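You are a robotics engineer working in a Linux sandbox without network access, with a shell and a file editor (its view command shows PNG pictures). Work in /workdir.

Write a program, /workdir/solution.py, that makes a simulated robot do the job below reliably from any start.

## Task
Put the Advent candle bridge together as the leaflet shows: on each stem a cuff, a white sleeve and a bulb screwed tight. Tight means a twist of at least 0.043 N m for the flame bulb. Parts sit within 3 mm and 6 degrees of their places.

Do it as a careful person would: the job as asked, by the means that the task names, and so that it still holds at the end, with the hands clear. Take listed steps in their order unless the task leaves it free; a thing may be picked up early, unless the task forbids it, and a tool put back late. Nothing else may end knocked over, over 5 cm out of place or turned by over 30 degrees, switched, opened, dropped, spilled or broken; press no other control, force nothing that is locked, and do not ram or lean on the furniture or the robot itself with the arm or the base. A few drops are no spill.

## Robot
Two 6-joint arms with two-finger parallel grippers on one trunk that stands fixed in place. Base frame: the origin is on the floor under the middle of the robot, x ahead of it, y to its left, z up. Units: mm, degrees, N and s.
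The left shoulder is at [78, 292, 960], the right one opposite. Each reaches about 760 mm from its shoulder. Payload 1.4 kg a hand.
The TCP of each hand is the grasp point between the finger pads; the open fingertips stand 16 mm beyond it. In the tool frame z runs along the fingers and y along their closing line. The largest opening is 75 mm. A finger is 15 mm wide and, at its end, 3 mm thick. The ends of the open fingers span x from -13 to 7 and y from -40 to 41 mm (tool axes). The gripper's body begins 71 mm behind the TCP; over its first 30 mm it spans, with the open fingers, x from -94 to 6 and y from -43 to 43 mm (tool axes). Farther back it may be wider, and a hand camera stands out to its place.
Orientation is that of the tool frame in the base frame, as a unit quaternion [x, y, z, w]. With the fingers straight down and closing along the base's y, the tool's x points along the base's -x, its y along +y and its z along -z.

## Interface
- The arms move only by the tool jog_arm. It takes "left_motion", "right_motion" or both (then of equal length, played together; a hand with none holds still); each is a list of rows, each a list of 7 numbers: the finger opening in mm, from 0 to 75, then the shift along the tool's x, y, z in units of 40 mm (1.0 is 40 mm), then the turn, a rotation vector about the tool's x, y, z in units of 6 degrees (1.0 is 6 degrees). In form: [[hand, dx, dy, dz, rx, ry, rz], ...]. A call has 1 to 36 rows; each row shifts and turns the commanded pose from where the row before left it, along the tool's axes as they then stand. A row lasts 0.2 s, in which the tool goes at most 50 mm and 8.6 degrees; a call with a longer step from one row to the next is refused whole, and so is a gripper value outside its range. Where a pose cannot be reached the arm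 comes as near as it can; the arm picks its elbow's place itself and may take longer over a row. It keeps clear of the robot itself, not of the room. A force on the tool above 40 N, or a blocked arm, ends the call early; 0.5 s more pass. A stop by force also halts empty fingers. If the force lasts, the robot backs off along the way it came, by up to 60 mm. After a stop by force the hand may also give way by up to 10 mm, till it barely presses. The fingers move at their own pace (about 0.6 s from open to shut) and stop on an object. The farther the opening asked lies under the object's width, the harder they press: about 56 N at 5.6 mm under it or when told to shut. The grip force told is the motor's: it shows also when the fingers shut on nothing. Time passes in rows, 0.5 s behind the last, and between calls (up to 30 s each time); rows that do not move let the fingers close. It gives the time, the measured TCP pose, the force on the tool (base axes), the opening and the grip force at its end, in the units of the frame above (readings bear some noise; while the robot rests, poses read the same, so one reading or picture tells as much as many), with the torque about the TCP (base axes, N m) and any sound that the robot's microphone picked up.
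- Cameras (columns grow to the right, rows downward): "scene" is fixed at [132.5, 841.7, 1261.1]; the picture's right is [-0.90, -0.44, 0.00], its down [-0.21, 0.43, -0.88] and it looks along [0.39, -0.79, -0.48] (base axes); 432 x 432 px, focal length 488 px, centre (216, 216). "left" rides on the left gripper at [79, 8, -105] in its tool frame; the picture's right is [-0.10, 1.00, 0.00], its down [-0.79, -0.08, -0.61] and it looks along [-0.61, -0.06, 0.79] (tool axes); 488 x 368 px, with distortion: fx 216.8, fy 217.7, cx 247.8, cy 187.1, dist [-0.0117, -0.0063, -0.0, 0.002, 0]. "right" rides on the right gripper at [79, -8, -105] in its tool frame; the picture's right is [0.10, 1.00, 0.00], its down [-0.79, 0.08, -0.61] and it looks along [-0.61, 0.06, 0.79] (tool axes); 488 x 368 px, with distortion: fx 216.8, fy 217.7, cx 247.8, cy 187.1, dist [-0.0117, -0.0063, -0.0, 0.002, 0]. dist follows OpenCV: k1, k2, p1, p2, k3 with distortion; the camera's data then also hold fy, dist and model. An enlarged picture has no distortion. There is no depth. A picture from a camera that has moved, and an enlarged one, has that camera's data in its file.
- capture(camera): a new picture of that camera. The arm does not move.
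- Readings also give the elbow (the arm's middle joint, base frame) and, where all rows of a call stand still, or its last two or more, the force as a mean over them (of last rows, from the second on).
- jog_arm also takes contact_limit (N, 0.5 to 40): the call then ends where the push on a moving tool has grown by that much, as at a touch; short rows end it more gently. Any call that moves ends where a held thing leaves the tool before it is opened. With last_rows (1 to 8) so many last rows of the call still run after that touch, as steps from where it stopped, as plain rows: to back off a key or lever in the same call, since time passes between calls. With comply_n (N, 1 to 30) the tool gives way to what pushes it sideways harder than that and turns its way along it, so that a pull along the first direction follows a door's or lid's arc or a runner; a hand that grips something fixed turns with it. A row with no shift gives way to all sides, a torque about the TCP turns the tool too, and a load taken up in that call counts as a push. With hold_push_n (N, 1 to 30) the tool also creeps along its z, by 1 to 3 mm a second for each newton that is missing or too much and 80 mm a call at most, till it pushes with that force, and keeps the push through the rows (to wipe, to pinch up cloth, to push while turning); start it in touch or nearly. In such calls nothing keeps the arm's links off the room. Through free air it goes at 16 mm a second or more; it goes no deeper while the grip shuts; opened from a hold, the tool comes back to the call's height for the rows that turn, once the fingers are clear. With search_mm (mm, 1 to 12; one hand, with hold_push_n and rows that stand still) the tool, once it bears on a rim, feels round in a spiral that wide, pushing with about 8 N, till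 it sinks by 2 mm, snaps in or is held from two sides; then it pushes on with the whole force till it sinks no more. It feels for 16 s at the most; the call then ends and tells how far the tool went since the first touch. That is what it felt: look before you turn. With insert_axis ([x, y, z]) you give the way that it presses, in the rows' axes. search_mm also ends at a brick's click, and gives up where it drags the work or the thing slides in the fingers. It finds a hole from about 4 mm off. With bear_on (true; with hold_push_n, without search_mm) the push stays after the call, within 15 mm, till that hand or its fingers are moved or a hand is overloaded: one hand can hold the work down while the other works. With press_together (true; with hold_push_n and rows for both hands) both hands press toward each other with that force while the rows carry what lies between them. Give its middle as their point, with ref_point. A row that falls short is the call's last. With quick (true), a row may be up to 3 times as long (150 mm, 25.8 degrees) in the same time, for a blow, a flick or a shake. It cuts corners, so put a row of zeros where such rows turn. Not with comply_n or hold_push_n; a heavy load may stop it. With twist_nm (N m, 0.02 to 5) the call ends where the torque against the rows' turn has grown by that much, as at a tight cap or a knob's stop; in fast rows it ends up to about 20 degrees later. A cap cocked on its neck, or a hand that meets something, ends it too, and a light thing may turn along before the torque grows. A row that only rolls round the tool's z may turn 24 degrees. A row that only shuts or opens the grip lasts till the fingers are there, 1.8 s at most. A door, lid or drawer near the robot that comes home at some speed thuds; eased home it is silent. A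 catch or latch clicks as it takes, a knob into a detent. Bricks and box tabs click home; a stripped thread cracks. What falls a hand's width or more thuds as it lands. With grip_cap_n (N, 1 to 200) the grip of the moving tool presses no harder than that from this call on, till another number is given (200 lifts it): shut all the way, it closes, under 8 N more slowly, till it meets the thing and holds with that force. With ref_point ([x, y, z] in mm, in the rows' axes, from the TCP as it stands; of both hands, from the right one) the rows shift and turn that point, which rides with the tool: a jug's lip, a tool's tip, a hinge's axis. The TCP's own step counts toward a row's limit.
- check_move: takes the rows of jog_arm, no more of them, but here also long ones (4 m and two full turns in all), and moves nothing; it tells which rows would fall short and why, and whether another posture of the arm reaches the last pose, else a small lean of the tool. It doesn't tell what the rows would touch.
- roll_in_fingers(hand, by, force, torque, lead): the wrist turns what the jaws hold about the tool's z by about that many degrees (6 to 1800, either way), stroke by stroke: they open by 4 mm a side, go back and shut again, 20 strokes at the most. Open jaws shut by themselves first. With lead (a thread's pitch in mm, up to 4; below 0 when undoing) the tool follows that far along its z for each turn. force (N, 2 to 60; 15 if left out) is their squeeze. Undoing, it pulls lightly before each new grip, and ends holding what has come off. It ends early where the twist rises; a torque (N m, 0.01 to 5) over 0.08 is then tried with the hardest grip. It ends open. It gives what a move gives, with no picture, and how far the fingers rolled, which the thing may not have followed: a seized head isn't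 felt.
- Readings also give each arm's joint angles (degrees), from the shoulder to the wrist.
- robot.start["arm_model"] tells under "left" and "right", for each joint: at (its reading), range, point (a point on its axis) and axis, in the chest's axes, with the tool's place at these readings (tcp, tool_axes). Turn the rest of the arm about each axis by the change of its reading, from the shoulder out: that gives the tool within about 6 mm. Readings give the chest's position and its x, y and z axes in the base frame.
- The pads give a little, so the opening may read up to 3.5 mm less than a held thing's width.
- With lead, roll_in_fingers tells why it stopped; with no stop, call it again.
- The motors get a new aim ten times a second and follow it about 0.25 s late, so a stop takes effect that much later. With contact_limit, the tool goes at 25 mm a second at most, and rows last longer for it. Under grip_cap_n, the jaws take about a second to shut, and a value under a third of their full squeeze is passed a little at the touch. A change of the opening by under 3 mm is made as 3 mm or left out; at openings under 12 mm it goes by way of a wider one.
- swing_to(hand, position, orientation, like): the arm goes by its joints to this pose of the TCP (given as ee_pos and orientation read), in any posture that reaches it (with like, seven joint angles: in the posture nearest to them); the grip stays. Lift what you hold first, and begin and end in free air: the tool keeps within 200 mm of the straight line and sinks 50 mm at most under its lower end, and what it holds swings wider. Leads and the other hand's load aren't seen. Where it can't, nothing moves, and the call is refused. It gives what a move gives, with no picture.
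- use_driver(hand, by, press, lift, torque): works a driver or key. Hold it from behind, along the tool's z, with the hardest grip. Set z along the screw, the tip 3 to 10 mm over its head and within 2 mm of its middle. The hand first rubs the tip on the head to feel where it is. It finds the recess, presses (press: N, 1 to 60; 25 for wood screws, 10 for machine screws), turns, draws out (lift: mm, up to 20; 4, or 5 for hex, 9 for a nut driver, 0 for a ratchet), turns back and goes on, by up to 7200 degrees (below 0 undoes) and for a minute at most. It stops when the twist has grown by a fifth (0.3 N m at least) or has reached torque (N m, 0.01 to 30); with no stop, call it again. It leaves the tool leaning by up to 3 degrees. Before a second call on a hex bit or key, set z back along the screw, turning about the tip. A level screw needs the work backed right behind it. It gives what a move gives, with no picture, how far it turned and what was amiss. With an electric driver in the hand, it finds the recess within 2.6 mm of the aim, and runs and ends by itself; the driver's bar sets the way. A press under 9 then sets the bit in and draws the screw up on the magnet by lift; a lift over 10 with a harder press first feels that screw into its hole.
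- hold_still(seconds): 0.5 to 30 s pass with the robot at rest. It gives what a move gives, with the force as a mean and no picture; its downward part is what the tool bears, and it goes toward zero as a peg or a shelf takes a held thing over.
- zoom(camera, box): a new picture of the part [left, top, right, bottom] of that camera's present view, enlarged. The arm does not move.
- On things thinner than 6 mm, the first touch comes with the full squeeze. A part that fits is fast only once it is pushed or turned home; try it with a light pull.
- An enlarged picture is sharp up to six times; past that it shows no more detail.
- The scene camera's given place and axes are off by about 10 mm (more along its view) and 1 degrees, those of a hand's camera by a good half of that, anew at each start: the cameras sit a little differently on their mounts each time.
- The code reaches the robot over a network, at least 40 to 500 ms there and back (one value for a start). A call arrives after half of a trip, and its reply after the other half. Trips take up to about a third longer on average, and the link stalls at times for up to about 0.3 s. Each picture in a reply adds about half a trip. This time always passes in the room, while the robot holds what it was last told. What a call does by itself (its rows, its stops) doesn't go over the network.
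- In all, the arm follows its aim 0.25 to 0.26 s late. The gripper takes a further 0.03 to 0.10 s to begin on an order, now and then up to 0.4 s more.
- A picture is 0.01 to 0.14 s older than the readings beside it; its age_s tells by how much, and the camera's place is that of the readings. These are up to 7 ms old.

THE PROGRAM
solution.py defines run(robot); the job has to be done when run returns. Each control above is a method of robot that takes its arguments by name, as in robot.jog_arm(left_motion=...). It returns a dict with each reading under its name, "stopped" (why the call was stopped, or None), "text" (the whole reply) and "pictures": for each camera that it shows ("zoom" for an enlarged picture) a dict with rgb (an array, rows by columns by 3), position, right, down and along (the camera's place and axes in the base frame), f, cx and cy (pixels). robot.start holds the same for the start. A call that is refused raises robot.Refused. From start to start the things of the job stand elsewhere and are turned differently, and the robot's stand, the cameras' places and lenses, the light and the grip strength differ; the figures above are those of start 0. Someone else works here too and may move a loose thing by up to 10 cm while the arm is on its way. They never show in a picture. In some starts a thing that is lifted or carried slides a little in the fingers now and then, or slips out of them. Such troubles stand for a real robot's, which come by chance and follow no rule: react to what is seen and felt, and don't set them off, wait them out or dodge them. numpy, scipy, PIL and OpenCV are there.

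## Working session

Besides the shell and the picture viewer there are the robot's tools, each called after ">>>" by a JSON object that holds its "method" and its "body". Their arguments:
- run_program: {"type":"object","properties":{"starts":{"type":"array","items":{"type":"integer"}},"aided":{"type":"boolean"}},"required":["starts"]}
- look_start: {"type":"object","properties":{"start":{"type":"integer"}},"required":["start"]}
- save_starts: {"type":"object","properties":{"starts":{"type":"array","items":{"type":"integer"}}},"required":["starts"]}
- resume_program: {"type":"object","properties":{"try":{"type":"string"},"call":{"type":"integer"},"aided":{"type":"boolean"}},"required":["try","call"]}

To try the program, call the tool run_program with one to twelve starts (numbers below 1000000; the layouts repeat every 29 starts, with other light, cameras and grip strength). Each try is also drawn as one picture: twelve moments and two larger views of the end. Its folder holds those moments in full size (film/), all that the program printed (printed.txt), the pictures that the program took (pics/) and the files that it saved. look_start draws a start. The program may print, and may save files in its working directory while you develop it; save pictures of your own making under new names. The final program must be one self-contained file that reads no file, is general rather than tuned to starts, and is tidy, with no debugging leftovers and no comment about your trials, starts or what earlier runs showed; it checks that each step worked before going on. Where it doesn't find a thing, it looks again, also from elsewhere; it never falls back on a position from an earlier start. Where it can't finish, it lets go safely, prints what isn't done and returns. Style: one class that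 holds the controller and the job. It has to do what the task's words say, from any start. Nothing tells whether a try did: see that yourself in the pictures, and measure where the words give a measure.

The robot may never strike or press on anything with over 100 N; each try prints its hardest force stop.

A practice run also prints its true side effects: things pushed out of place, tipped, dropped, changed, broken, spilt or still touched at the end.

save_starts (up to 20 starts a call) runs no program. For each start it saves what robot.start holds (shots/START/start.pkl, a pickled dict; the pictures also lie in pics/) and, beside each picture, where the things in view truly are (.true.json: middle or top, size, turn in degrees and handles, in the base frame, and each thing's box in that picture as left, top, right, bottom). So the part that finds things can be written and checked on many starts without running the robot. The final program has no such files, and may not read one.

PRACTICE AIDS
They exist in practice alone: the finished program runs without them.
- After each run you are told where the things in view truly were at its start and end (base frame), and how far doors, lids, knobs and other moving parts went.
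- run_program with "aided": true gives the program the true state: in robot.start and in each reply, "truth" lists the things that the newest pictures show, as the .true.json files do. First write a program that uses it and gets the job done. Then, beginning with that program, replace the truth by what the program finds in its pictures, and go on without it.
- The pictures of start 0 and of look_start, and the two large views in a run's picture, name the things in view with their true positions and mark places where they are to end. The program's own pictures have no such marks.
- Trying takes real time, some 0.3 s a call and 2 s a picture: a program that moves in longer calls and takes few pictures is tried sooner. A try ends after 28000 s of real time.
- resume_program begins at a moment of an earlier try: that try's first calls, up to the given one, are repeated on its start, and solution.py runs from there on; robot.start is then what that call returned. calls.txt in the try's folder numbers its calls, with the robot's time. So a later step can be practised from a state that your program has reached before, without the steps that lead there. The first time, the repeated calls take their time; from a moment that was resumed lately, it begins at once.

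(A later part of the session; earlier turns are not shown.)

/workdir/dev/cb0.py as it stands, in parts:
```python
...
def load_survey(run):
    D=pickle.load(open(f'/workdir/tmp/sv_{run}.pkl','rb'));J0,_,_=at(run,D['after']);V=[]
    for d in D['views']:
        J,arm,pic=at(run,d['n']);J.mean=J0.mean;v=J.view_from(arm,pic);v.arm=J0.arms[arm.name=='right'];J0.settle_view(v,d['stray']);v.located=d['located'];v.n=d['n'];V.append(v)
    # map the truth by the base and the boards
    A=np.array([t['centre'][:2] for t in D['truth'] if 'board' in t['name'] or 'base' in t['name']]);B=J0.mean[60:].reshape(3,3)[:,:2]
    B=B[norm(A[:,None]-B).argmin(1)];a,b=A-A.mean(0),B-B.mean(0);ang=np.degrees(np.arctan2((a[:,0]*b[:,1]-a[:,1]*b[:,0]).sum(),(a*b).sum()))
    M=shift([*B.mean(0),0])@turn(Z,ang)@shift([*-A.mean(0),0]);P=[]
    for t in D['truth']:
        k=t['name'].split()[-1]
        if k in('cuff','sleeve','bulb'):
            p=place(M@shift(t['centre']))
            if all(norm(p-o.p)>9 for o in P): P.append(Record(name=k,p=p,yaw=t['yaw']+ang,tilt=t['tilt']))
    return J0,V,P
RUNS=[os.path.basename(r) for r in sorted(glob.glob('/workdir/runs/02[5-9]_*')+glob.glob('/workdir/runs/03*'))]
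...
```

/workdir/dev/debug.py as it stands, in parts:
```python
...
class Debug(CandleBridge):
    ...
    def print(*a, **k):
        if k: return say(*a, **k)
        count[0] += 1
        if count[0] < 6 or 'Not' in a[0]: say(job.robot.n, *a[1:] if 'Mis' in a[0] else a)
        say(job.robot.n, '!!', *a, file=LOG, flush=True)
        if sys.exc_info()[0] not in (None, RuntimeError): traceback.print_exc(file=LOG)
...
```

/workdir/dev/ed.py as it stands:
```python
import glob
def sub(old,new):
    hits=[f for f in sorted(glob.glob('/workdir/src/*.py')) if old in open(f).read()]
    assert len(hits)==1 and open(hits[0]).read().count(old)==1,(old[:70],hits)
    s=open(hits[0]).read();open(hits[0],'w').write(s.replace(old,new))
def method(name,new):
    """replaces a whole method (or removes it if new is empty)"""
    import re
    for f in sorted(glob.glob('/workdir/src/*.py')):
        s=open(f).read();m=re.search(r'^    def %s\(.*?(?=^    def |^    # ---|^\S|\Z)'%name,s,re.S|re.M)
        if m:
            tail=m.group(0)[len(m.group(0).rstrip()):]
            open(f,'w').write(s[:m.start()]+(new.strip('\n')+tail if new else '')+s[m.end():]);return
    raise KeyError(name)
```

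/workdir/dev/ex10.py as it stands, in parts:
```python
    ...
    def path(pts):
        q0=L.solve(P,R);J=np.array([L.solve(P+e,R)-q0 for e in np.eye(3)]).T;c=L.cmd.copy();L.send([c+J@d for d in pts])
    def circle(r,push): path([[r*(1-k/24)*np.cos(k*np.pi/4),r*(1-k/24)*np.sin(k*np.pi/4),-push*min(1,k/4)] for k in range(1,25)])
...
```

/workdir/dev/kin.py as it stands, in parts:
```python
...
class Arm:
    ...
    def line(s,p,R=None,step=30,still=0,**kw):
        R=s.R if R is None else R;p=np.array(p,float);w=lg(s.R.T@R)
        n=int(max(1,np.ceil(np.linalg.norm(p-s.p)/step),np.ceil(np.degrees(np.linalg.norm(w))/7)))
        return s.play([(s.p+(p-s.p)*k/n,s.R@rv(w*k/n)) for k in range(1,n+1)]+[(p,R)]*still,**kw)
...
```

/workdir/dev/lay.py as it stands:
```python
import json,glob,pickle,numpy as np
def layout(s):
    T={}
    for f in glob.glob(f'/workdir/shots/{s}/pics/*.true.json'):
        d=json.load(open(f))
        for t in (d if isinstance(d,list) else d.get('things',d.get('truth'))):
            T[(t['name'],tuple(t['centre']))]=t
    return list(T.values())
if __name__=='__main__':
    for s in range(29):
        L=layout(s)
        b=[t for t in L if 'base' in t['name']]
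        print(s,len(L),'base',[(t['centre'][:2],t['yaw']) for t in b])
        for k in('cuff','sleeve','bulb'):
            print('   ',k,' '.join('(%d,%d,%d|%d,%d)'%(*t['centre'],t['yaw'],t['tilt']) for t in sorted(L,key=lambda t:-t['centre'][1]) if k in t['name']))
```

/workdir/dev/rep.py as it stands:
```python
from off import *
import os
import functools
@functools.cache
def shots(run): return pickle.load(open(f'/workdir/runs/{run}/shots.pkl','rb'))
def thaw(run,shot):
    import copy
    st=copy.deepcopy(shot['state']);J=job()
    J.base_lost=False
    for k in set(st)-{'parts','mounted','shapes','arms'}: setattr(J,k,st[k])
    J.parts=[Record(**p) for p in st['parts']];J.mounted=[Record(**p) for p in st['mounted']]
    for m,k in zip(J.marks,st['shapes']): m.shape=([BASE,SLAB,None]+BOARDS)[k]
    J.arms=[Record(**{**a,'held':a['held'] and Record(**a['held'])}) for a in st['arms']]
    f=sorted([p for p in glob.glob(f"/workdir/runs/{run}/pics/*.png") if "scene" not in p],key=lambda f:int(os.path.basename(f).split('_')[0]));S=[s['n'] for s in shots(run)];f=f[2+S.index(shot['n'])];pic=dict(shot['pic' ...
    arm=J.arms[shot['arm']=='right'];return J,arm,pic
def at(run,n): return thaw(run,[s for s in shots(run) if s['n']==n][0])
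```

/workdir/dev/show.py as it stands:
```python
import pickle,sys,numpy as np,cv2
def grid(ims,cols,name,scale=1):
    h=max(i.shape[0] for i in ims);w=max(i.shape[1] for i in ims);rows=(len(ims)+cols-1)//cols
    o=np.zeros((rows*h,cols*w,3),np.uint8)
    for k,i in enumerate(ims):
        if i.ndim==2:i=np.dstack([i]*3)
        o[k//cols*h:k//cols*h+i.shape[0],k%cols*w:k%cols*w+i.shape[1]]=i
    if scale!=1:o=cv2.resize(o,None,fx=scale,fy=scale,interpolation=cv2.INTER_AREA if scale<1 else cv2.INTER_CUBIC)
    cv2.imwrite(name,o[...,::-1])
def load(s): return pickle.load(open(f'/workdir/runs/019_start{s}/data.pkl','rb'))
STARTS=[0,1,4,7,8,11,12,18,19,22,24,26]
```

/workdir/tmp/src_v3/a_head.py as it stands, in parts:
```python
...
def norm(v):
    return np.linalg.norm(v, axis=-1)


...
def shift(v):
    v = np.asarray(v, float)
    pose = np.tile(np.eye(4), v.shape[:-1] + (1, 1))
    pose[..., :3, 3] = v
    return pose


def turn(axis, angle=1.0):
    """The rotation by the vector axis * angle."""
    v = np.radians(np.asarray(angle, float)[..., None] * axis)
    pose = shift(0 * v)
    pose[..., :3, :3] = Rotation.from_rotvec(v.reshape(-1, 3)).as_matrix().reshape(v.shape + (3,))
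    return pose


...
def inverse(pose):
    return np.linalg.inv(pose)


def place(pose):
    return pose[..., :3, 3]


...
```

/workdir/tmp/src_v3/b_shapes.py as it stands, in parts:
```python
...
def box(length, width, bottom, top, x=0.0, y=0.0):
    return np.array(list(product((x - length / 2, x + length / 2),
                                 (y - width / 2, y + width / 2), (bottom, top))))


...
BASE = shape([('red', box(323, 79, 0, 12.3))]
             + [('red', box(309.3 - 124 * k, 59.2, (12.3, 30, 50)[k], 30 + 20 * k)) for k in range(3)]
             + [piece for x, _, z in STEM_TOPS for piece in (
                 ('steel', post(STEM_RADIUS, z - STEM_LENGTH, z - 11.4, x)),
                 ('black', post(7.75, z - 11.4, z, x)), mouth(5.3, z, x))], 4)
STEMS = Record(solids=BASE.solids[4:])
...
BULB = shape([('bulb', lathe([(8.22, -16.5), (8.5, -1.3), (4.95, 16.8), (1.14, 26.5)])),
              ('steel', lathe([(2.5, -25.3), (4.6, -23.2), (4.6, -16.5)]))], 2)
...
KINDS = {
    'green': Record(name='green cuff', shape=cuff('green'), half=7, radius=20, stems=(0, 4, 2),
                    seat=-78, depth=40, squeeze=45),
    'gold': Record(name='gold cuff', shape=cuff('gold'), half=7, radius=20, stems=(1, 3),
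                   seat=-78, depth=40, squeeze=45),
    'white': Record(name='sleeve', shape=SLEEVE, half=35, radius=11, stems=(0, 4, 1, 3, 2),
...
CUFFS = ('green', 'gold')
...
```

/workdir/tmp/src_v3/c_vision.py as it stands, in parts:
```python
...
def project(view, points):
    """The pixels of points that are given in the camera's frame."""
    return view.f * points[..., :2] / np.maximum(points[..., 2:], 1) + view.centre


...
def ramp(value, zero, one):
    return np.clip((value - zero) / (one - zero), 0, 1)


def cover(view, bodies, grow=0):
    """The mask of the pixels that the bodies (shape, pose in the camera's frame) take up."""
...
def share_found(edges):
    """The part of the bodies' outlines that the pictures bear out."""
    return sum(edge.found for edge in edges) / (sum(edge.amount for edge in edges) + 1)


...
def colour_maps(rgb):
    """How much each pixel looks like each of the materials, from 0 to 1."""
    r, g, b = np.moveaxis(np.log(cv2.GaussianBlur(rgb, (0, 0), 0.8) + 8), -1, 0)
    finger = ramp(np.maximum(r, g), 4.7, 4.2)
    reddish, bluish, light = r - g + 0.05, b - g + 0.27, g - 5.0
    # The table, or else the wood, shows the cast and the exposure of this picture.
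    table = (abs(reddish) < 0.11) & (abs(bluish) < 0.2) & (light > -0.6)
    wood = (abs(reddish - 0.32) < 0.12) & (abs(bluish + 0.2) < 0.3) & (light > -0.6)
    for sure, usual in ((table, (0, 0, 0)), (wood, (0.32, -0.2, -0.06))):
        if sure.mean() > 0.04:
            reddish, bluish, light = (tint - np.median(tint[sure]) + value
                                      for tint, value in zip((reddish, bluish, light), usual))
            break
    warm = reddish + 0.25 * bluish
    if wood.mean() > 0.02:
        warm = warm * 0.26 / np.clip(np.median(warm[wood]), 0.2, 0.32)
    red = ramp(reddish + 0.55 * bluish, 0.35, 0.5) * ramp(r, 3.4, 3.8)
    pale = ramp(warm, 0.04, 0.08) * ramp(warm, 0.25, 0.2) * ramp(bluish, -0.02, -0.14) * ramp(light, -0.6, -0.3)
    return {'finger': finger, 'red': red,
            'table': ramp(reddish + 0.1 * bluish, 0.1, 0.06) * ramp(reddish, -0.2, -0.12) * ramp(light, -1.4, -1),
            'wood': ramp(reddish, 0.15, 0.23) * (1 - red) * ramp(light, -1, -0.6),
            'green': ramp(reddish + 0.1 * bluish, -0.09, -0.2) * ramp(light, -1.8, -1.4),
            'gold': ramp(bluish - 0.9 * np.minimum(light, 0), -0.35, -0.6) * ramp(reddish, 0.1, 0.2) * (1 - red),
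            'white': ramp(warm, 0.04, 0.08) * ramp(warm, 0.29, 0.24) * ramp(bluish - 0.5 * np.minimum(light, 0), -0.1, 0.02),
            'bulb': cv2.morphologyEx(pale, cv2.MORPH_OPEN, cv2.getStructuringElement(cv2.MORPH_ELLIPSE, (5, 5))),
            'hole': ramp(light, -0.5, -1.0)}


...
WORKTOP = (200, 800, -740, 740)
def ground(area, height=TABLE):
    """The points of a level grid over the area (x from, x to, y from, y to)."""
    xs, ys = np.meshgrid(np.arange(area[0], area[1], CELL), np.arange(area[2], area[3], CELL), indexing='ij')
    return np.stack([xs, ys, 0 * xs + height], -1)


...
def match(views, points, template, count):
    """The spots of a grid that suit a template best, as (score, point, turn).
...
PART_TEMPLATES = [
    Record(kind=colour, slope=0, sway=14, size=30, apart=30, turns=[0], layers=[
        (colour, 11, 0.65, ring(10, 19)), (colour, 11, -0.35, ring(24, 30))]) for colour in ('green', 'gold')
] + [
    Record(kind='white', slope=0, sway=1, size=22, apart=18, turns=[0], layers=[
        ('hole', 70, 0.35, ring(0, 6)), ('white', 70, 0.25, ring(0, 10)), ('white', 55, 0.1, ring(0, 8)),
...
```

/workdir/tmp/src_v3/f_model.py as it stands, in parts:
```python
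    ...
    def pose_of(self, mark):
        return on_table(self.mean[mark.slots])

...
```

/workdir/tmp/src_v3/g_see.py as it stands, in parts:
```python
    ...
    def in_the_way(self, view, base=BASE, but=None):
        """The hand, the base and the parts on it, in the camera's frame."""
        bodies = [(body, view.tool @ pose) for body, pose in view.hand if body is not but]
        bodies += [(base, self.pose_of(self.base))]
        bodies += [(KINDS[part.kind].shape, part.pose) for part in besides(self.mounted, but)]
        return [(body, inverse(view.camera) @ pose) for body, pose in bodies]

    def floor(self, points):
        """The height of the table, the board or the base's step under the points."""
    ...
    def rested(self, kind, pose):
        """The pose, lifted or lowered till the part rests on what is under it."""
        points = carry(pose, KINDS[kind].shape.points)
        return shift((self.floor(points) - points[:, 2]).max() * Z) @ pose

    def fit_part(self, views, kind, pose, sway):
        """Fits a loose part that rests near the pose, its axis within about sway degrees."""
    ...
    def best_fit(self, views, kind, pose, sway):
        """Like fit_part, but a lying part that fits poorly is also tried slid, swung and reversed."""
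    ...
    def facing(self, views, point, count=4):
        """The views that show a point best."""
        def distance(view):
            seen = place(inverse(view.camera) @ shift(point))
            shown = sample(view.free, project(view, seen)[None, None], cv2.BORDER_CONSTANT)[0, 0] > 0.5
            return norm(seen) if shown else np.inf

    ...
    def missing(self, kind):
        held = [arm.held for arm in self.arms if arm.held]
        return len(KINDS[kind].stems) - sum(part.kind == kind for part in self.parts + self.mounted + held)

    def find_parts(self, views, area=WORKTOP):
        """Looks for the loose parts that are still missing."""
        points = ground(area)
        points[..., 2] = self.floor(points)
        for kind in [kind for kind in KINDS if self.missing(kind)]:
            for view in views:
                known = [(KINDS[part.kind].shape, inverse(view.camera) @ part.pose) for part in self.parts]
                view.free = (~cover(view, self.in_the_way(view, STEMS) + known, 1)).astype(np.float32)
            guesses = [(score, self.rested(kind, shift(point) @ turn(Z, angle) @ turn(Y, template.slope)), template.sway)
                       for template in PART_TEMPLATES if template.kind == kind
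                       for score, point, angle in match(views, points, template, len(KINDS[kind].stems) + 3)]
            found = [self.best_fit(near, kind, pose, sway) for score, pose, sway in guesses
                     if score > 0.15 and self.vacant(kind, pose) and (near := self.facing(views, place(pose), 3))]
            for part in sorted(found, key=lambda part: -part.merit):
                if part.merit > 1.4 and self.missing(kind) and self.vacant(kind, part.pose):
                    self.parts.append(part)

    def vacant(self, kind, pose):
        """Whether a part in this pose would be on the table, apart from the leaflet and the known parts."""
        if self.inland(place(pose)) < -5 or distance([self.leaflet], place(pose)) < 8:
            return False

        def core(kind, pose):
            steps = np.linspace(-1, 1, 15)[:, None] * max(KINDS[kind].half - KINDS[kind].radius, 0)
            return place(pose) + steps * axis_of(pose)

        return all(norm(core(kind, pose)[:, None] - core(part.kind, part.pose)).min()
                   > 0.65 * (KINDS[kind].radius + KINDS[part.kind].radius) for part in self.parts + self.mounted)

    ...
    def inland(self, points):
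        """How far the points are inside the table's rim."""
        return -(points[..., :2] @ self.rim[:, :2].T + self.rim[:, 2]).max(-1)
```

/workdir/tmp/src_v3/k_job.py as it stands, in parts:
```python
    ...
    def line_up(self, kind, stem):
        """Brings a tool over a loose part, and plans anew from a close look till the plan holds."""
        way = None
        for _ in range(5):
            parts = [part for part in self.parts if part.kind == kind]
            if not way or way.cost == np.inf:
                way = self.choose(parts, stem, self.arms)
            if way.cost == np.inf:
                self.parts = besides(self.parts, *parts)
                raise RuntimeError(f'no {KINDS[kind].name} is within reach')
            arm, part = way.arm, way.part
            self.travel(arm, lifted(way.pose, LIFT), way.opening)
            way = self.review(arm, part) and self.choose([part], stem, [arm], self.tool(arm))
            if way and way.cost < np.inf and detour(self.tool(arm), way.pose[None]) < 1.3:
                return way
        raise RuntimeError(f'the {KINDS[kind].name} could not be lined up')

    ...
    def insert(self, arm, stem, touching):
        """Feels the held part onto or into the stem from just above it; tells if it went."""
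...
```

```bash
cd /workdir/dev && export OMP_NUM_THREADS=1; python - <<'EOF'
s=open('cb0.py').read()
a=s.index("    A=np.array([t['centre'][:2] for t in D['truth'] if 'board'");b=s.index("    M=shift([*B.mean(0),0])")
s=s[:a]+"""    C=np.array([t['centre'][:2] for t in D['truth']]);off=J0.mean[60:62]-[t['centre'][:2] for t in D['truth'] if 'base' in t['name']][0]
    B=np.array([place(p.pose)[:2] for p in J0.parts]);A=C[norm(B[:,None]-C-off).argmin(1)]
    a,b=A-A.mean(0),B-B.mean(0);ang=np.degrees(np.arctan2((a[:,0]*b[:,1]-a[:,1]*b[:,0]).sum(),(a*b).sum()))
"""+s[b:]
open('cb0.py','w').write(s)
EOF
cat > cb1.py <<'EOF'
# pixel samples per material
from cb0 import *
def features(rgb):
    r, g, b = np.moveaxis(np.log(cv2.GaussianBlur(rgb, (0, 0), 0.8) + 8), -1, 0)
    reddish, bluish, light = r - g + 0.05, b - g + 0.27, g - 5.0
    table = (abs(reddish) < 0.11) & (abs(bluish) < 0.2) & (light > -0.6)
    wood = (abs(reddish - 0.32) < 0.12) & (abs(bluish + 0.2) < 0.3) & (light > -0.6)
    for sure, usual in ((table, (0, 0, 0)), (wood, (0.32, -0.2, -0.06))):
        if sure.mean() > 0.04:
            reddish, bluish, light = (tint - np.median(tint[sure]) + value for tint, value in zip((reddish, bluish, light), usual));break
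    return np.dstack([reddish,bluish,light])
out=[]
for run in RUNS[int(sys.argv[1])::2]:
    J,V,P=load_survey(run);V=[v for v in V if v.located];parts=list(J.parts)
    for t in P:
        if min(norm(place(p.pose)-t.p) for p in parts)>6:
            if t.name!='bulb': print(run,'missed',t);continue
            near=J.facing(V,t.p,3)
            f=max((J.fit_part(near,'bulb',J.rested('bulb',shift(t.p)@turn(Z,t.yaw+s)@turn(Y,94)),5) for s in(90,-90)),key=lambda f:share_found(f.edges));parts.append(f);print(run,'missed bulb',t.p,f.merit)
    pickle.dump([dict(kind=p.kind,pose=p.pose) for p in parts],open(f'/workdir/tmp/pp_{run}.pkl','wb'))
    for v in V:
        F=np.dstack([cv2.GaussianBlur(v.rgb,(0,0),.8),features(v.rgb)]);inv=inverse(v.camera)
        masks=[cover(v,[(KINDS[p.kind].shape,inv@p.pose)]) for p in parts];base=cover(v,[(BASE,inv@J.pose_of(J.base))],3)
        tot=np.sum(masks,0);free=(v.free>0)&~base
        for p,m in zip(parts,masks):
            if p.kind=='bulb': m=cover(v,[(Record(solids=BULB.solids[:1]),inv@p.pose)])
            d=norm(place(p.pose)-place(v.camera))
            m=cv2.erode(m.astype(np.uint8),np.ones((3,3)))>0;m&=free&(tot==1)
            if m.sum()>15 and d<420: out.append(dict(run=run,n=v.n,kind=p.kind,at=place(p.pose),d=d,px=F[m].astype(np.float32),resp=v.colours[p.kind][m].mean()))
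        boards=cover(v,[(m.shape,inv@J.pose_of(m)) for m in J.boards]);anyp=cv2.dilate((tot>0).astype(np.uint8),np.ones((7,7)))>0
        m=(cv2.erode(boards.astype(np.uint8),np.ones((7,7)))>0)&free&~anyp
        if m.sum()>500: out.append(dict(run=run,n=v.n,kind='wood',px=F[m][::40].astype(np.float32),resp=v.colours['bulb'][m].mean()))
        tb=cover(v,[(Record(solids=[Record(corners=box(300,900,0,.1,450,0))]),inv@shift([0,0,740]))])
        m=tb&~(cv2.dilate(boards.astype(np.uint8),np.ones((9,9)))>0)&free&~anyp
        if m.sum()>500: out.append(dict(run=run,n=v.n,kind='table',px=F[m][::60].astype(np.float32),resp=v.colours['bulb'][m].mean()))
pickle.dump(out,open(f'/workdir/tmp/px{sys.argv[1]}.pkl','wb'))
EOF
(python cb1.py 0 & python cb1.py 1; wait) 2>&1 | sort
cat > cb2.py <<'EOF'
from off import *
D=pickle.load(open('/workdir/tmp/px0.pkl','rb'))+pickle.load(open('/workdir/tmp/px1.pkl','rb'))
for run in sorted({d['run'] for d in D}):
    o=run[4:].ljust(8)
    for k in ('bulb','white','wood','table'):
        E=[d for d in D if d['run']==run and d['kind']==k];px=np.vstack([d['px'] for d in E])
        o+=' | %s %s r%.2f'%(k,np.median(px[:,:3],0).astype(int),np.percentile([d['resp'] for d in E],10 if k in('bulb','white') else 90))
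    for k in('green','gold'): o+=' %.2f'%np.percentile([d['resp'] for d in D if d['run']==run and d['kind']==k],10)
    print(o)
EOF
python cb2.py
```

```text
025_start0 missed bulb [ 586.87 -150.58  747.  ] 1.8642121592193424
025_start2 missed namespace(name='sleeve', p=array([ 392.83, -221.13,  783.  ]), yaw=-83.32712390884438, tilt=0)
025_start6 missed namespace(name='cuff', p=array([ 430.56, -285.97,  755.  ]), yaw=-88.68184100249545, tilt=0)
026_start16 missed namespace(name='sleeve', p=array([ 538.64, -224.91,  783.  ]), yaw=76.65614256633998, tilt=0)
026_start21 missed bulb [592.53 217.84 748.  ] 1.3768446268529728
026_start4 missed namespace(name='sleeve', p=array([629.63, 347.92, 766.  ]), yaw=23.52846126284815, tilt=62)
start0   | bulb [226 186 101] r0.71 | white [131 105  66] r0.56 | wood [186 136  78] r0.02 | table [146 148 111] r0.00 0.53 0.55
start1   | bulb [211 165  86] r0.83 | white [124  98  59] r0.41 | wood [187 137  81] r0.02 | table [138 138 102] r0.00 0.84 0.75
start10  | bulb [210 174  97] r0.85 | white [127 103  69] r0.23 | wood [165 125  77] r0.02 | table [125 132 104] r0.00 0.68 0.75
start13  | bulb [230 194 112] r0.82 | white [135 111  73] r0.36 | wood [186 143  91] r0.03 | table [151 162 130] r0.00 0.28 0.50
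start18  | bulb [210 180 103] r0.83 | white [125 107  74] r0.68 | wood [177 138  88] r0.03 | table [132 142 112] r0.00 0.68 0.33
start2   | bulb [210 172  95] r0.86 | white [129 105  73] r0.53 | wood [171 128  81] r0.02 | table [137 141 111] r0.00 0.58 0.72
start26  | bulb [204 175 101] r0.76 | white [132 112  81] r0.43 | wood [172 133  85] r0.02 | table [123 131 105] r0.00 0.75 0.65
start3   | bulb [195 160  87] r0.82 | white [127 101  66] r0.34 | wood [172 129  82] r0.03 | table [132 138 112] r0.00 0.78 0.76
start5   | bulb [212 175  93] r0.85 | white [127 104  67] r0.41 | wood [188 141  84] r0.03 | table [145 152 116] r0.00 0.71 0.13
start6   | bulb [202 168  88] r0.85 | white [146 121  89] r0.50 | wood [168 127  75] r0.04 | table [139 146 112] r0.00 0.64 0.39
start7   | bulb [174 144  75] r0.87 | white [113  95  68] r0.52 | wood [149 113  67] r0.04 | table [103 110  84] r0.01 0.63 0.40
start9   | bulb [241 201 115] r0.86 | white [139 113  75] r0.53 | wood [194 147  91] r0.02 | table [146 152 117] r0.00 0.70 0.31
start11  | bulb [193 157  85] r0.71 | white [130 104  73] r0.51 | wood [169 127  77] r0.02 | table [144 148 112] r0.00 0.61 0.45
start12  | bulb [210 172  89] r0.73 | white [128 103  61] r0.34 | wood [171 128  75] r0.03 | table [134 139 101] r0.00 0.46 0.20
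start14  | bulb [210 172  90] r0.76 | white [137 110  70] r0.50 | wood [184 139  85] r0.02 | table [145 150 113] r0.00 0.54 0.65
start15  | bulb [219 177  93] r0.90 | white [143 119  87] r0.43 | wood [178 132  77] r0.02 | table [125 130  99] r0.00 0.41 0.78
start16  | bulb [224 186 101] r0.90 | white [138 114  76] r0.59 | wood [183 142  89] r0.03 | table [152 159 124] r0.00 0.48 0.13
start17  | bulb [216 184 106] r0.93 | white [126 107  74] r0.45 | wood [171 134  87] r0.03 | table [127 141 117] r0.00 0.66 0.51
start19  | bulb [212 182  97] r0.81 | white [190 177 147] r0.64 | wood [176 137  82] r0.03 | table [140 150 114] r0.00 0.70 0.09
start20  | bulb [207 170  92] r0.86 | white [135 111  77] r0.50 | wood [181 138  86] r0.02 | table [137 146 116] r0.00 0.83 0.29
start21  | bulb [223 186 108] r0.16 | white [148 122  86] r0.59 | wood [190 144  88] r0.05 | table [147 154 119] r0.00 0.73 0.20
start22  | bulb [216 182  98] r0.82 | white [128  99  62] r0.39 | wood [181 138  85] r0.02 | table [134 142 109] r0.00 0.72 0.77
start4   | bulb [207 169  89] r0.86 | white [134 110  76] r0.47 | wood [170 126  74] r0.03 | table [137 139 103] r0.00 0.41 0.63
start8   | bulb [212 184 105] r0.85 | white [143 128 102] r0.73 | wood [170 134  85] r0.03 | table [121 131 104] r0.00 0.29 0.74
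```

```bash
cd /workdir/dev && export OMP_NUM_THREADS=1; cat > cb3.py <<'EOF'
from off import *
D=pickle.load(open('/workdir/tmp/px0.pkl','rb'))+pickle.load(open('/workdir/tmp/px1.pkl','rb'))
for k,th in(('bulb',.5),('gold',.25),('green',.35),('white',.3)):
    E=[d for d in D if d['kind']==k];print(k,len(E),'poor',sum(d['resp']<th for d in E))
    for d in sorted(E,key=lambda d:d['resp'])[:14 if k=='bulb' else 6]: print('  ',d['run'],d['n'],d['at'].astype(int),int(d['d']),len(d['px']),np.median(d['px'],0),round(d['resp'],2))
# scatter: warm vs bluish by material, clipped and unclipped
col=dict(bulb=(255,160,0),white=(0,0,255),wood=(130,60,0),table=(0,160,0),gold=(255,0,255))
ims=[]
for clip in (0,1):
    a=np.full((500,640,3),255,np.uint8)
    for k in ('table','wood','white','gold','bulb'):
        px=np.vstack([d['px'] for d in D if d['kind']==k]);px=px[(px[:,0]>246)==clip];print(k,clip,len(px));px=px[np.random.permutation(len(px))[:9000]]
        x=(px[:,3]*900+150).astype(int).clip(0,639);y=(150-px[:,4]*330).astype(int).clip(0,499);a[y,x]=col[k]
    for t in np.arange(0,.5,.1): cv2.line(a,(int(t*900+150),0),(int(t*900+150),8),(0,0,0))
    cv2.line(a,(0,150),(640,150),(200,200,200));cv2.line(a,(0,216),(640,216),(200,200,200));cv2.line(a,(150,0),(150,500),(200,200,200))
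    ims.append(a)
grid(ims,2,'/workdir/tmp/o.png')
EOF
python cb3.py
```

```text
bulb 430 poor 9
   026_start21 21 [591 217 748] 361 181 [246.43 233.97 153.51   0.1   -0.16   0.22] 0.06
   026_start21 12 [591 217 748] 397 211 [252.23 235.96 155.82   0.09  -0.17   0.25] 0.12
   026_start21 24 [591 217 748] 378 293 [250.39 229.27 142.98   0.12  -0.18   0.36] 0.23
   026_start21 27 [630 405 756] 394 245 [251.86 229.65 129.28   0.12  -0.24   0.52] 0.24
   025_start2 25 [375 460 755] 356 84 [111.24  82.88  23.31   0.32  -0.84  -0.45] 0.33
   026_start14 24 [366 491 747] 379 150 [103.31  80.05  18.57   0.29  -0.95  -0.32] 0.38
   026_start22 24 [395 510 748] 391 43 [120.76  92.75  22.75   0.31  -0.91  -0.41] 0.48
   025_start0 39 [ 587 -149  748] 416 165 [231.8  187.29 118.05   0.17  -0.1    0.37] 0.49
   025_start9 24 [502 219 756] 327 148 [200.44 165.99  92.31   0.23  -0.24   0.3 ] 0.5
   026_start21 24 [630 405 756] 401 245 [252.8  227.03 130.11   0.15  -0.27   0.35] 0.51
   025_start0 8 [294 309 748] 338 16 [132.95 111.36  46.61   0.2   -0.49  -0.16] 0.59
   026_start11 39 [ 532 -125  748] 393 161 [230.79 202.63 135.5    0.15  -0.13   0.21] 0.59
   026_start11 48 [ 532 -125  748] 360 252 [239.38 213.31 145.1    0.13  -0.13   0.22] 0.6
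   026_start12 28 [612 358 752] 416 157 [183.93 157.45  90.85   0.21  -0.22   0.42] 0.64
gold 186 poor 17
   026_start19 18 [334 298 751] 380 512 [198.24 175.65 123.09   0.2   -0.09   0.08] 0.0
   025_start18 40 [ 475 -172  755] 367 424 [202.2  163.26  93.24   0.24  -0.3    0.03] 0.0
   025_start5 23 [394 268 755] 320 1012 [224.15 187.66 122.11   0.23  -0.12   0.33] 0.01
   026_start21 40 [ 418 -197  755] 343 464 [187.19 146.9   74.03   0.27  -0.36   0.04] 0.06
   025_start6 30 [321 355 755] 324 863 [215.09 175.45 119.67   0.23  -0.09   0.32] 0.08
   026_start19 9 [334 298 751] 345 1298 [200.24 176.12 126.33   0.19  -0.07   0.23] 0.09
green 293 poor 11
   025_start13 13 [446 226 755] 331 551 [103.78 114.71  76.64  -0.08  -0.09  -0.25] 0.22
   025_start13 25 [446 226 755] 321 846 [125.39 129.43  99.18  -0.05  -0.     0.08] 0.22
   026_start12 13 [445 303 755] 337 639 [113.01 117.18  77.89  -0.09  -0.06  -0.07] 0.23
   026_start8 17 [331  72 755] 293 454 [ 96.51 122.66  88.2   -0.1   -0.1    0.  ] 0.24
   026_start4 11 [394 290 755] 329 615 [83.57 95.17 59.04 -0.09 -0.14 -0.35] 0.25
   026_start12 25 [445 303 755] 332 625 [125.6  132.23  87.12  -0.1   -0.08  -0.07] 0.27
white 480 poor 16
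   025_start10 51 [ 623 -203  783] 363 92 [118.76  86.8   35.72   0.33  -0.48  -0.43] 0.0
   026_start12 25 [380 500 783] 377 154 [92.18 65.87 23.16  0.35 -0.59 -0.71] 0.02
   025_start10 23 [412 446 782] 344 131 [88.68 67.03 30.51  0.32 -0.44 -0.54] 0.03
   026_start11 23 [410 424 783] 318 230 [92.53 66.49 29.59  0.34 -0.42 -0.51] 0.1
   025_start18 55 [ 549 -311  783] 386 353 [142.66 112.39  67.23   0.25  -0.18  -0.2 ] 0.13
   025_start13 56 [ 492 -353  783] 350 135 [160.35 126.06  75.27   0.26  -0.18  -0.21] 0.18
table 0 139195
wood 0 134757
white 0 288404
gold 0 111126
bulb 0 96833
table 1 11
wood 1 830
white 1 6657
gold 1 4810
bulb 1 14497
```

View /workdir/tmp/o.png

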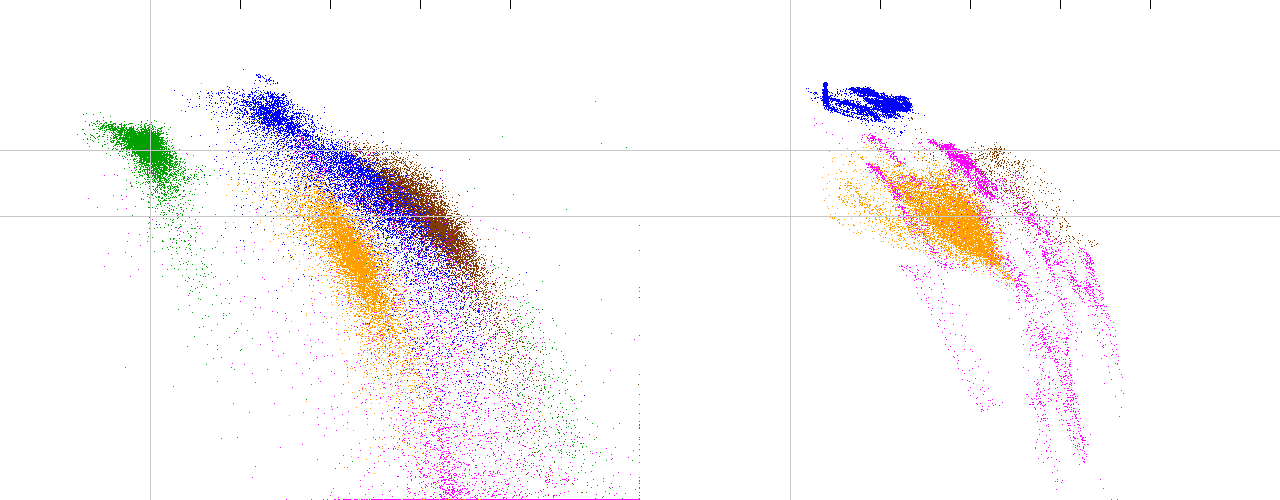

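```bash
cd /workdir && cat > tmp/e4.py <<'EOF'
import sys; sys.path.insert(0,'/workdir/dev')
from ed import *
sub("""    pale = ramp(warm, 0.04, 0.08) * ramp(warm, 0.25, 0.2) * ramp(bluish, -0.02, -0.14) * ramp(light, -0.6, -0.3)
""","""    tinted = np.maximum(ramp(warm, 0.04, 0.08), ramp(r, 5.46, 5.52))    # glare cuts the red off first
    pale = tinted * ramp(warm, 0.25, 0.2) * ramp(bluish, -0.02, -0.14) * ramp(light, -0.6, -0.3)
""")
sub("""'white': ramp(warm, 0.04, 0.08) * ramp(warm, 0.29, 0.24)""","""'white': tinted * ramp(warm, 0.29, 0.24)""")
EOF
python tmp/e4.py; cd dev; export OMP_NUM_THREADS=1; cat > cb4.py <<'EOF'
from cb0 import *
for run in RUNS[int(sys.argv[1])::2]:
    J,V,P=load_survey(run);V=[v for v in V if v.located];J.parts=[];J.searches=0;J.find_parts(V)
    name=lambda p:KINDS[p.kind].name.split()[-1]
    miss=[t for t in P if not any(name(p)==t.name and norm(place(p.pose)-t.p)<7 for p in J.parts)]
    wrong=[p for p in J.parts if not any(name(p)==t.name and norm(place(p.pose)-t.p)<7 for t in P)]
    print(run,len(J.parts),'min merit %.2f'%min(p.merit for p in J.parts),[(t.name,t.p.round(),t.tilt) for t in miss],[(p.kind,place(p.pose).round(),round(p.merit,2)) for p in wrong],flush=True)
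    for t in miss:
        for kind in {'cuff':CUFFS,'sleeve':['white'],'bulb':['bulb']}[t.name]:
            pts=ground((t.p[0]-20,t.p[0]+20,t.p[1]-20,t.p[1]+20))
            big=ground((t.p[0]-80,t.p[0]+80,t.p[1]-80,t.p[1]+80));big[...,2]=J.floor(big)
            sc=[(round(m[0],2),(m[1]-t.p)[:2].round()) for T in PART_TEMPLATES if T.kind==kind for m in match(V,big,T,1)]
            pose=J.rested(kind,shift(t.p)) if kind!='bulb' else J.rested('bulb',shift(t.p)@turn(Z,t.yaw+90)@turn(Y,94))
            print('    ',run,kind,sc,'merit %.2f'%J.best_fit(J.facing(V,t.p,3),kind,pose,5).merit,[(v.n,round(J.fit_part([v],kind,pose,3).merit,2)) for v in J.facing(V,t.p,4)])
EOF
(python cb4.py 0 > ../tmp/a0 & python cb4.py 1 > ../tmp/a1; wait); cat ../tmp/a0 ../tmp/a1
```

```text
025_start0 14 min merit 1.66 [('bulb', array([ 587., -151.,  747.]), 96)] []
     025_start0 bulb [(0.48, array([-8., -6.]))] merit 1.88 [(48, 2.01), (39, 1.8), (45, 1.86), (14, 1.8)]
025_start10 15 min merit 1.67 [] []
025_start18 15 min merit 1.66 [] []
025_start26 15 min merit 1.61 [] []
025_start5 15 min merit 1.49 [] []
025_start7 14 min merit 1.67 [('cuff', array([ 530., -605.,  755.]), 0)] []
     025_start7 green [(-0.08, array([ 78., -80.]))] merit 1.18 [(54, 1.12), (57, 1.08), (51, 1.31)]
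     025_start7 gold [(0.29, array([-2.,  2.]))] merit 1.78 [(54, 1.39), (57, 1.9), (51, 2.07)]
026_start11 15 min merit 1.67 [] []
026_start14 15 min merit 1.47 [] []
026_start16 14 min merit 1.59 [('sleeve', array([ 539., -225.,  783.]), 0)] []
     026_start16 white [(0.69, array([ 0., -0.])), (0.14, array([8., 6.]))] merit 1.38 [(50, 1.55), (53, 1.45), (41, 1.47), (47, 1.99)]
026_start19 15 min merit 1.67 [] []
026_start21 15 min merit 1.76 [] []
026_start4 15 min merit 1.79 [('sleeve', array([630., 348., 766.]), 62)] [('white', array([635., 350., 762.]), 2.07)]
     026_start4 white [(0.13, array([64., -8.])), (0.48, array([ 48., -24.]))] merit 0.00 []
025_start1 15 min merit 1.68 [] []
025_start13 15 min merit 1.84 [] []
025_start2 14 min merit 1.48 [('sleeve', array([ 393., -221.,  783.]), 0)] []
     025_start2 white [(0.78, array([0., 0.])), (0.28, array([10., -2.]))] merit 1.30 [(53, 0.9), (41, 1.25), (38, 1.39), (47, 1.84)]
025_start3 15 min merit 1.47 [] []
025_start6 14 min merit 1.63 [('cuff', array([ 431., -286.,  755.]), 0)] []
     025_start6 green [(-0.08, array([-80., -80.]))] merit 1.19 [(52, 1.46), (40, 1.04), (37, 1.18), (46, 1.39)]
     025_start6 gold [(0.15, array([-4.,  2.]))] merit 1.33 [(52, 1.46), (40, 1.04), (37, 1.61), (46, 1.98)]
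025_start9 15 min merit 1.60 [] []
026_start12 15 min merit 1.64 [] []
026_start15 15 min merit 1.80 [] []
026_start17 15 min merit 1.77 [] []
026_start20 15 min merit 1.50 [] []
026_start22 15 min merit 1.68 [] []
026_start8 15 min merit 1.61 [] []
```

```bash
cd /workdir/dev; export OMP_NUM_THREADS=1; cat > cb5.py <<'EOF'
from cb0 import *
out=[]
for run in RUNS[int(sys.argv[1])::2]:
    J,V,P=load_survey(run);V=[v for v in V if v.located];J.parts=[];points=ground(WORKTOP);points[...,2]=J.floor(points)
    for kind in KINDS:
        for view in V:
            known=[(KINDS[part.kind].shape, inverse(view.camera) @ part.pose) for part in J.parts]
            view.free = (~cover(view, J.in_the_way(view, STEMS) + known, 1)).astype(np.float32)
        F=[]
        for T in PART_TEMPLATES:
            if T.kind==kind:
                for score,point,angle in match(V,points,T,len(KINDS[kind].stems)+4):
                    pose=J.rested(kind,shift(point)@turn(Z,angle)@turn(Y,T.slope));near=J.facing(V,place(pose),3)
                    if score>.05 and near and J.vacant(kind,pose):
                        f=J.best_fit(near,kind,pose,T.sway);f.score=score;f.slope=T.slope;F.append(f)
        for f in sorted(F,key=lambda f:-f.merit):
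            t=min(P,key=lambda t:norm(t.p-place(f.pose)));ok=norm(t.p-place(f.pose))<7.5 and t.name==KINDS[kind].name.split()[-1]
            if J.vacant(kind,f.pose):
                out.append((run,kind,f.slope,ok,round(f.score,2),round(f.merit,2),place(f.pose).round(),t.name,round(norm(t.p-place(f.pose)))))
                if ok: J.parts.append(f)
pickle.dump(out,open(f'/workdir/tmp/cand{sys.argv[1]}.pkl','wb'))
EOF
(python cb5.py 0 & python cb5.py 1; wait); python - <<'EOF'
import pickle,numpy as np
D=pickle.load(open('/workdir/tmp/cand0.pkl','rb'))+pickle.load(open('/workdir/tmp/cand1.pkl','rb'))
for kind in ('green','gold','white','bulb'):
    T=[d for d in D if d[1]==kind and d[3]];F=[d for d in D if d[1]==kind and not d[3]];print(kind,len(T),len(F))
    print('  true low ',[(d[2],float(d[4]),float(d[5])) for d in sorted(T,key=lambda d:d[5]+d[4]/2)[:8]])
    print('  false top',[(d[2],float(d[4]),float(d[5]),d[7],d[8]) for d in sorted(F,key=lambda d:-d[5]-d[4]/2)[:9]])
EOF
```

```text
green 72 0
  true low  [(0, 0.69, 1.92), (0, 0.56, 2.0), (0, 0.55, 2.02), (0, 0.67, 1.97), (0, 0.59, 2.12), (0, 0.85, 2.04), (0, 0.61, 2.16), (0, 0.88, 2.03)]
  false top []
gold 48 2
  true low  [(0, 0.15, 1.25), (0, 0.42, 1.49), (0, 0.48, 1.66), (0, 0.51, 1.67), (0, 0.29, 1.79), (0, 0.43, 1.76), (0, 0.8, 1.65), (0, 0.57, 1.84)]
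  false top [(0, 0.09, 0.75, 'bulb', 44), (0, 0.14, 0.53, 'bulb', 41)]
white 120 97
  true low  [(0, 0.76, 1.28), (0, 0.69, 1.36), (0, 0.55, 1.47), (0, 0.35, 1.67), (0, 0.76, 1.47), (0, 0.76, 1.48), (0, 0.57, 1.59), (0, 0.79, 1.5)]
  false top [(90, 0.51, 1.55, 'sleeve', 188), (90, 0.51, 1.53, 'bulb', 221), (90, 0.52, 1.46, 'sleeve', 172), (90, 0.52, 1.45, 'bulb', 183), (90, 0.53, 1.41, 'cuff', 155), (90, 0.5, 1.42, 'sleeve', 125), (90, 0.52, 1.4, 'sleeve', 211), (90, 0.5, 1.41, 'bulb', 127), (90, 0.52, 1.35, 'bulb', 151)]
bulb 120 0
  true low  [(94, 0.65, 1.61), (94, 0.71, 1.63), (94, 0.56, 1.81), (94, 0.48, 1.88), (94, 0.78, 1.76), (94, 0.78, 1.8), (94, 0.53, 1.94), (94, 0.66, 1.93)]
  false top []
```

```bash
cd /workdir/dev; export OMP_NUM_THREADS=1; cat > cb6.py <<'EOF'
from cb0 import *
D=pickle.load(open('/workdir/tmp/cand0.pkl','rb'))+pickle.load(open('/workdir/tmp/cand1.pkl','rb'))
F=sorted([d for d in D if not d[3]],key=lambda d:-d[5])[:12];ims=[]
for d in F:
    J,V,P=load_survey(d[0]);p=d[6];v=J.facing(V,p,1)[0];u=project(v,place(inverse(v.camera)@shift(p)))
    print(d[0],p,d[4],d[5],'inland',J.inland(p).round(),'leaflet',distance([J.leaflet],p).round())
    M=np.array([[2,0,110-2*u[0]],[0,2,110-2*u[1]]]);a=cv2.warpAffine((255*(v.rgb/255.)**.8).astype(np.uint8),M,(220,220),flags=cv2.INTER_CUBIC);cv2.circle(a,(110,110),4,(255,0,0));ims.append(a)
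grid(ims,6,'/workdir/tmp/o.png')
EOF
python cb6.py
```

```text
025_start9 [657.  37. 754.] 0.51 1.55 inland 241.0 leaflet 8.0
026_start12 [677. 146. 757.] 0.51 1.53 inland 221.0 leaflet 10.0
025_start5 [ 726. -148.  757.] 0.52 1.46 inland 172.0 leaflet 8.0
026_start17 [660. 135. 757.] 0.52 1.45 inland 238.0 leaflet 9.0
025_start18 [ 713. -210.  753.] 0.5 1.42 inland 185.0 leaflet 9.0
025_start3 [709. 130. 758.] 0.5 1.41 inland 189.0 leaflet 9.0
026_start17 [ 672. -214.  753.] 0.53 1.41 inland 226.0 leaflet 8.0
026_start21 [710. -79. 754.] 0.52 1.4 inland 188.0 leaflet 13.0
026_start21 [712. -78. 752.] 0.43 1.39 inland 186.0 leaflet 11.0
026_start15 [755.  29. 754.] 0.4 1.38 inland 143.0 leaflet 15.0
026_start22 [709. 204. 753.] 0.52 1.35 inland 189.0 leaflet 8.0
025_start0 [ 676. -141.  753.] 0.53 1.33 inland 222.0 leaflet 9.0
```

View /workdir/tmp/o.png

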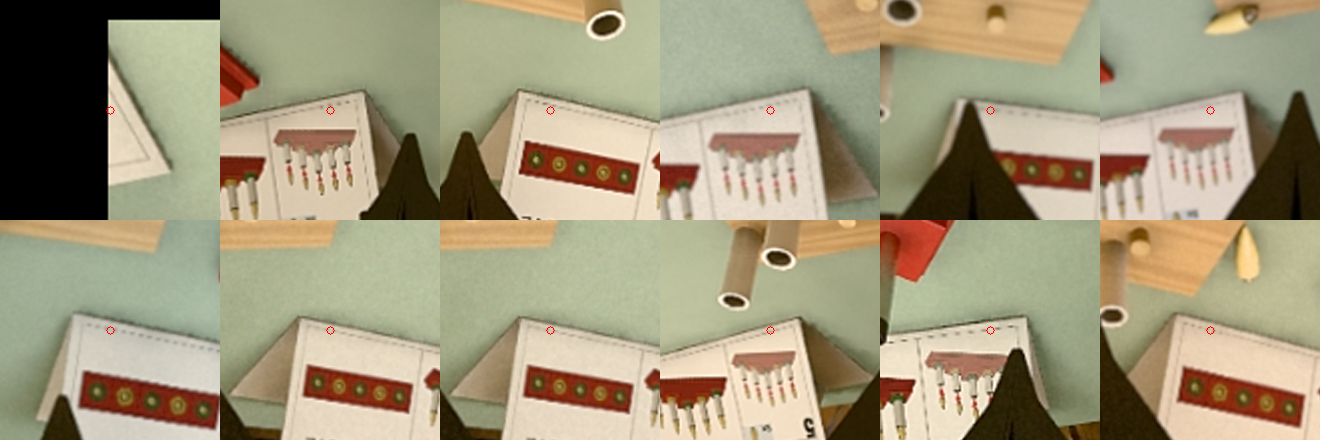

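```bash
cd /workdir && cat > tmp/e5.py <<'EOF'
import sys; sys.path.insert(0,'/workdir/dev')
from ed import *
sub("""            found = [self.best_fit(near, kind, pose, sway) for score, pose, sway in guesses
                     if score > 0.15 and self.vacant(kind, pose) and (near := self.facing(views, place(pose), 3))]
            for part in sorted(found, key=lambda part: -part.merit):
                if part.merit > 1.4 and self.missing(kind) and self.vacant(kind, part.pose):
                    self.parts.append(part)
""","""            found = [(score, self.best_fit(near, kind, pose, sway)) for score, pose, sway in guesses
                     if score > 0.1 and self.vacant(kind, pose) and (near := self.facing(views, place(pose), 3))]
            needed = 1.6 - 0.1 * min(self.searches, 3)
            for score, part in sorted(found, key=lambda pair: -pair[1].merit):
                if part.merit + score / 2 > needed and self.missing(kind) and self.vacant(kind, part.pose):
                    self.parts.append(part)
""")
sub("""        if self.inland(place(pose)) < -5 or distance([self.leaflet], place(pose)) < 8:
""","""        if self.inland(place(pose)) < -5 or distance([self.leaflet], place(pose)) < (20 if kind == 'white' else 8):
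""")
sub("no {KINDS[kind].name} is within reach","no {KINDS[kind].name} is in sight and within reach")
EOF
python tmp/e5.py; grep -h "!!" runs/02[56]*/log.txt | cut -d' ' -f3- | cut -c1-70 | sort | uniq -c | sort -rn; cd dev; export OMP_NUM_THREADS=1; (python cb4.py 0 > ../tmp/a0 & python cb4.py 1 > ../tmp/a1; wait); cat ../tmp/a0 ../tmp/a1 | grep -v "15 min merit .... \[\] \[\]"
```

```text
     34 Trying again: no bulb is within reach
     18 Trying again: there is no room to set a part down
     15 Trying again: stopped in row 24 (left hand): the held thing left the t
      9 Trying again: the bulb is not on its stem
      7 Trying again: stopped in row 23 (left hand): the held thing left the t
      6 Trying again: stopped in row 25 (left hand): the held thing left the t
      5 Trying again: the green cuff is not on its stem
      5 Trying again: the gold cuff is not on its stem
      4 Mishap: no bulb is within reach
      3 Trying again: stopped in row 20 (right hand): the held thing left the 
      3 Not done: the bulb on stem 3
      2 Trying again: the sleeve is not on its stem
      2 Trying again: the bulb is not screwed home
      2 Trying again: stopped in row 19 (right hand): the held thing left the 
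      2 Not done: the bulb on stem 2
      2 Mishap: the bulb does not go onto its stem
      1 Trying again: the sleeve does not go onto its stem
      1 Trying again: the bulb does not go onto its stem
      1 Trying again: the bulb could not be lined up
      1 Trying again: the base is not where it was
      1 Trying again: stopped in row 4 (right hand): the held thing left the t
      1 Trying again: stopped in row 22 (left hand): the held thing left the t
      1 Trying again: stopped in row 21 (left hand): the held thing left the t
      1 Trying again: stopped in row 19 (left hand): the held thing left the t
      1 Trying again: stopped in row 18 (right hand): the held thing left the 
      1 Trying again: stopped in row 16 (left hand): the held thing left the t
      1 Trying again: stopped in row 14 (left hand): the force on the tool pas
      1 Trying again: stopped in row 13 (right hand): the held thing left the 
      1 Trying again: stopped in row 12 (right hand): the held thing left the 
      1 Mishap: stopped in row 8 (right hand): the force on the tool passed it
      1 Mishap: stopped in row 21 (right hand): the force on the tool passed i
      1 Mishap: stopped in row 1 (left hand): the force on the tool passed its
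025_start0 14 min merit 1.66 [('bulb', array([ 587., -151.,  747.]), 96)] []
     025_start0 bulb [(0.48, array([-8., -6.]))] merit 1.88 [(48, 2.01), (39, 1.8), (45, 1.86), (14, 1.8)]
025_start7 14 min merit 1.67 [('cuff', array([ 530., -605.,  755.]), 0)] []
     025_start7 green [(-0.08, array([ 78., -80.]))] merit 1.18 [(54, 1.12), (57, 1.08), (51, 1.31)]
     025_start7 gold [(0.29, array([-2.,  2.]))] merit 1.78 [(54, 1.39), (57, 1.9), (51, 2.07)]
025_start6 14 min merit 1.63 [('cuff', array([ 431., -286.,  755.]), 0)] []
     025_start6 green [(-0.08, array([-80., -80.]))] merit 1.19 [(52, 1.46), (40, 1.04), (37, 1.18), (46, 1.39)]
     025_start6 gold [(0.15, array([-4.,  2.]))] merit 1.33 [(52, 1.46), (40, 1.04), (37, 1.61), (46, 1.98)]
```

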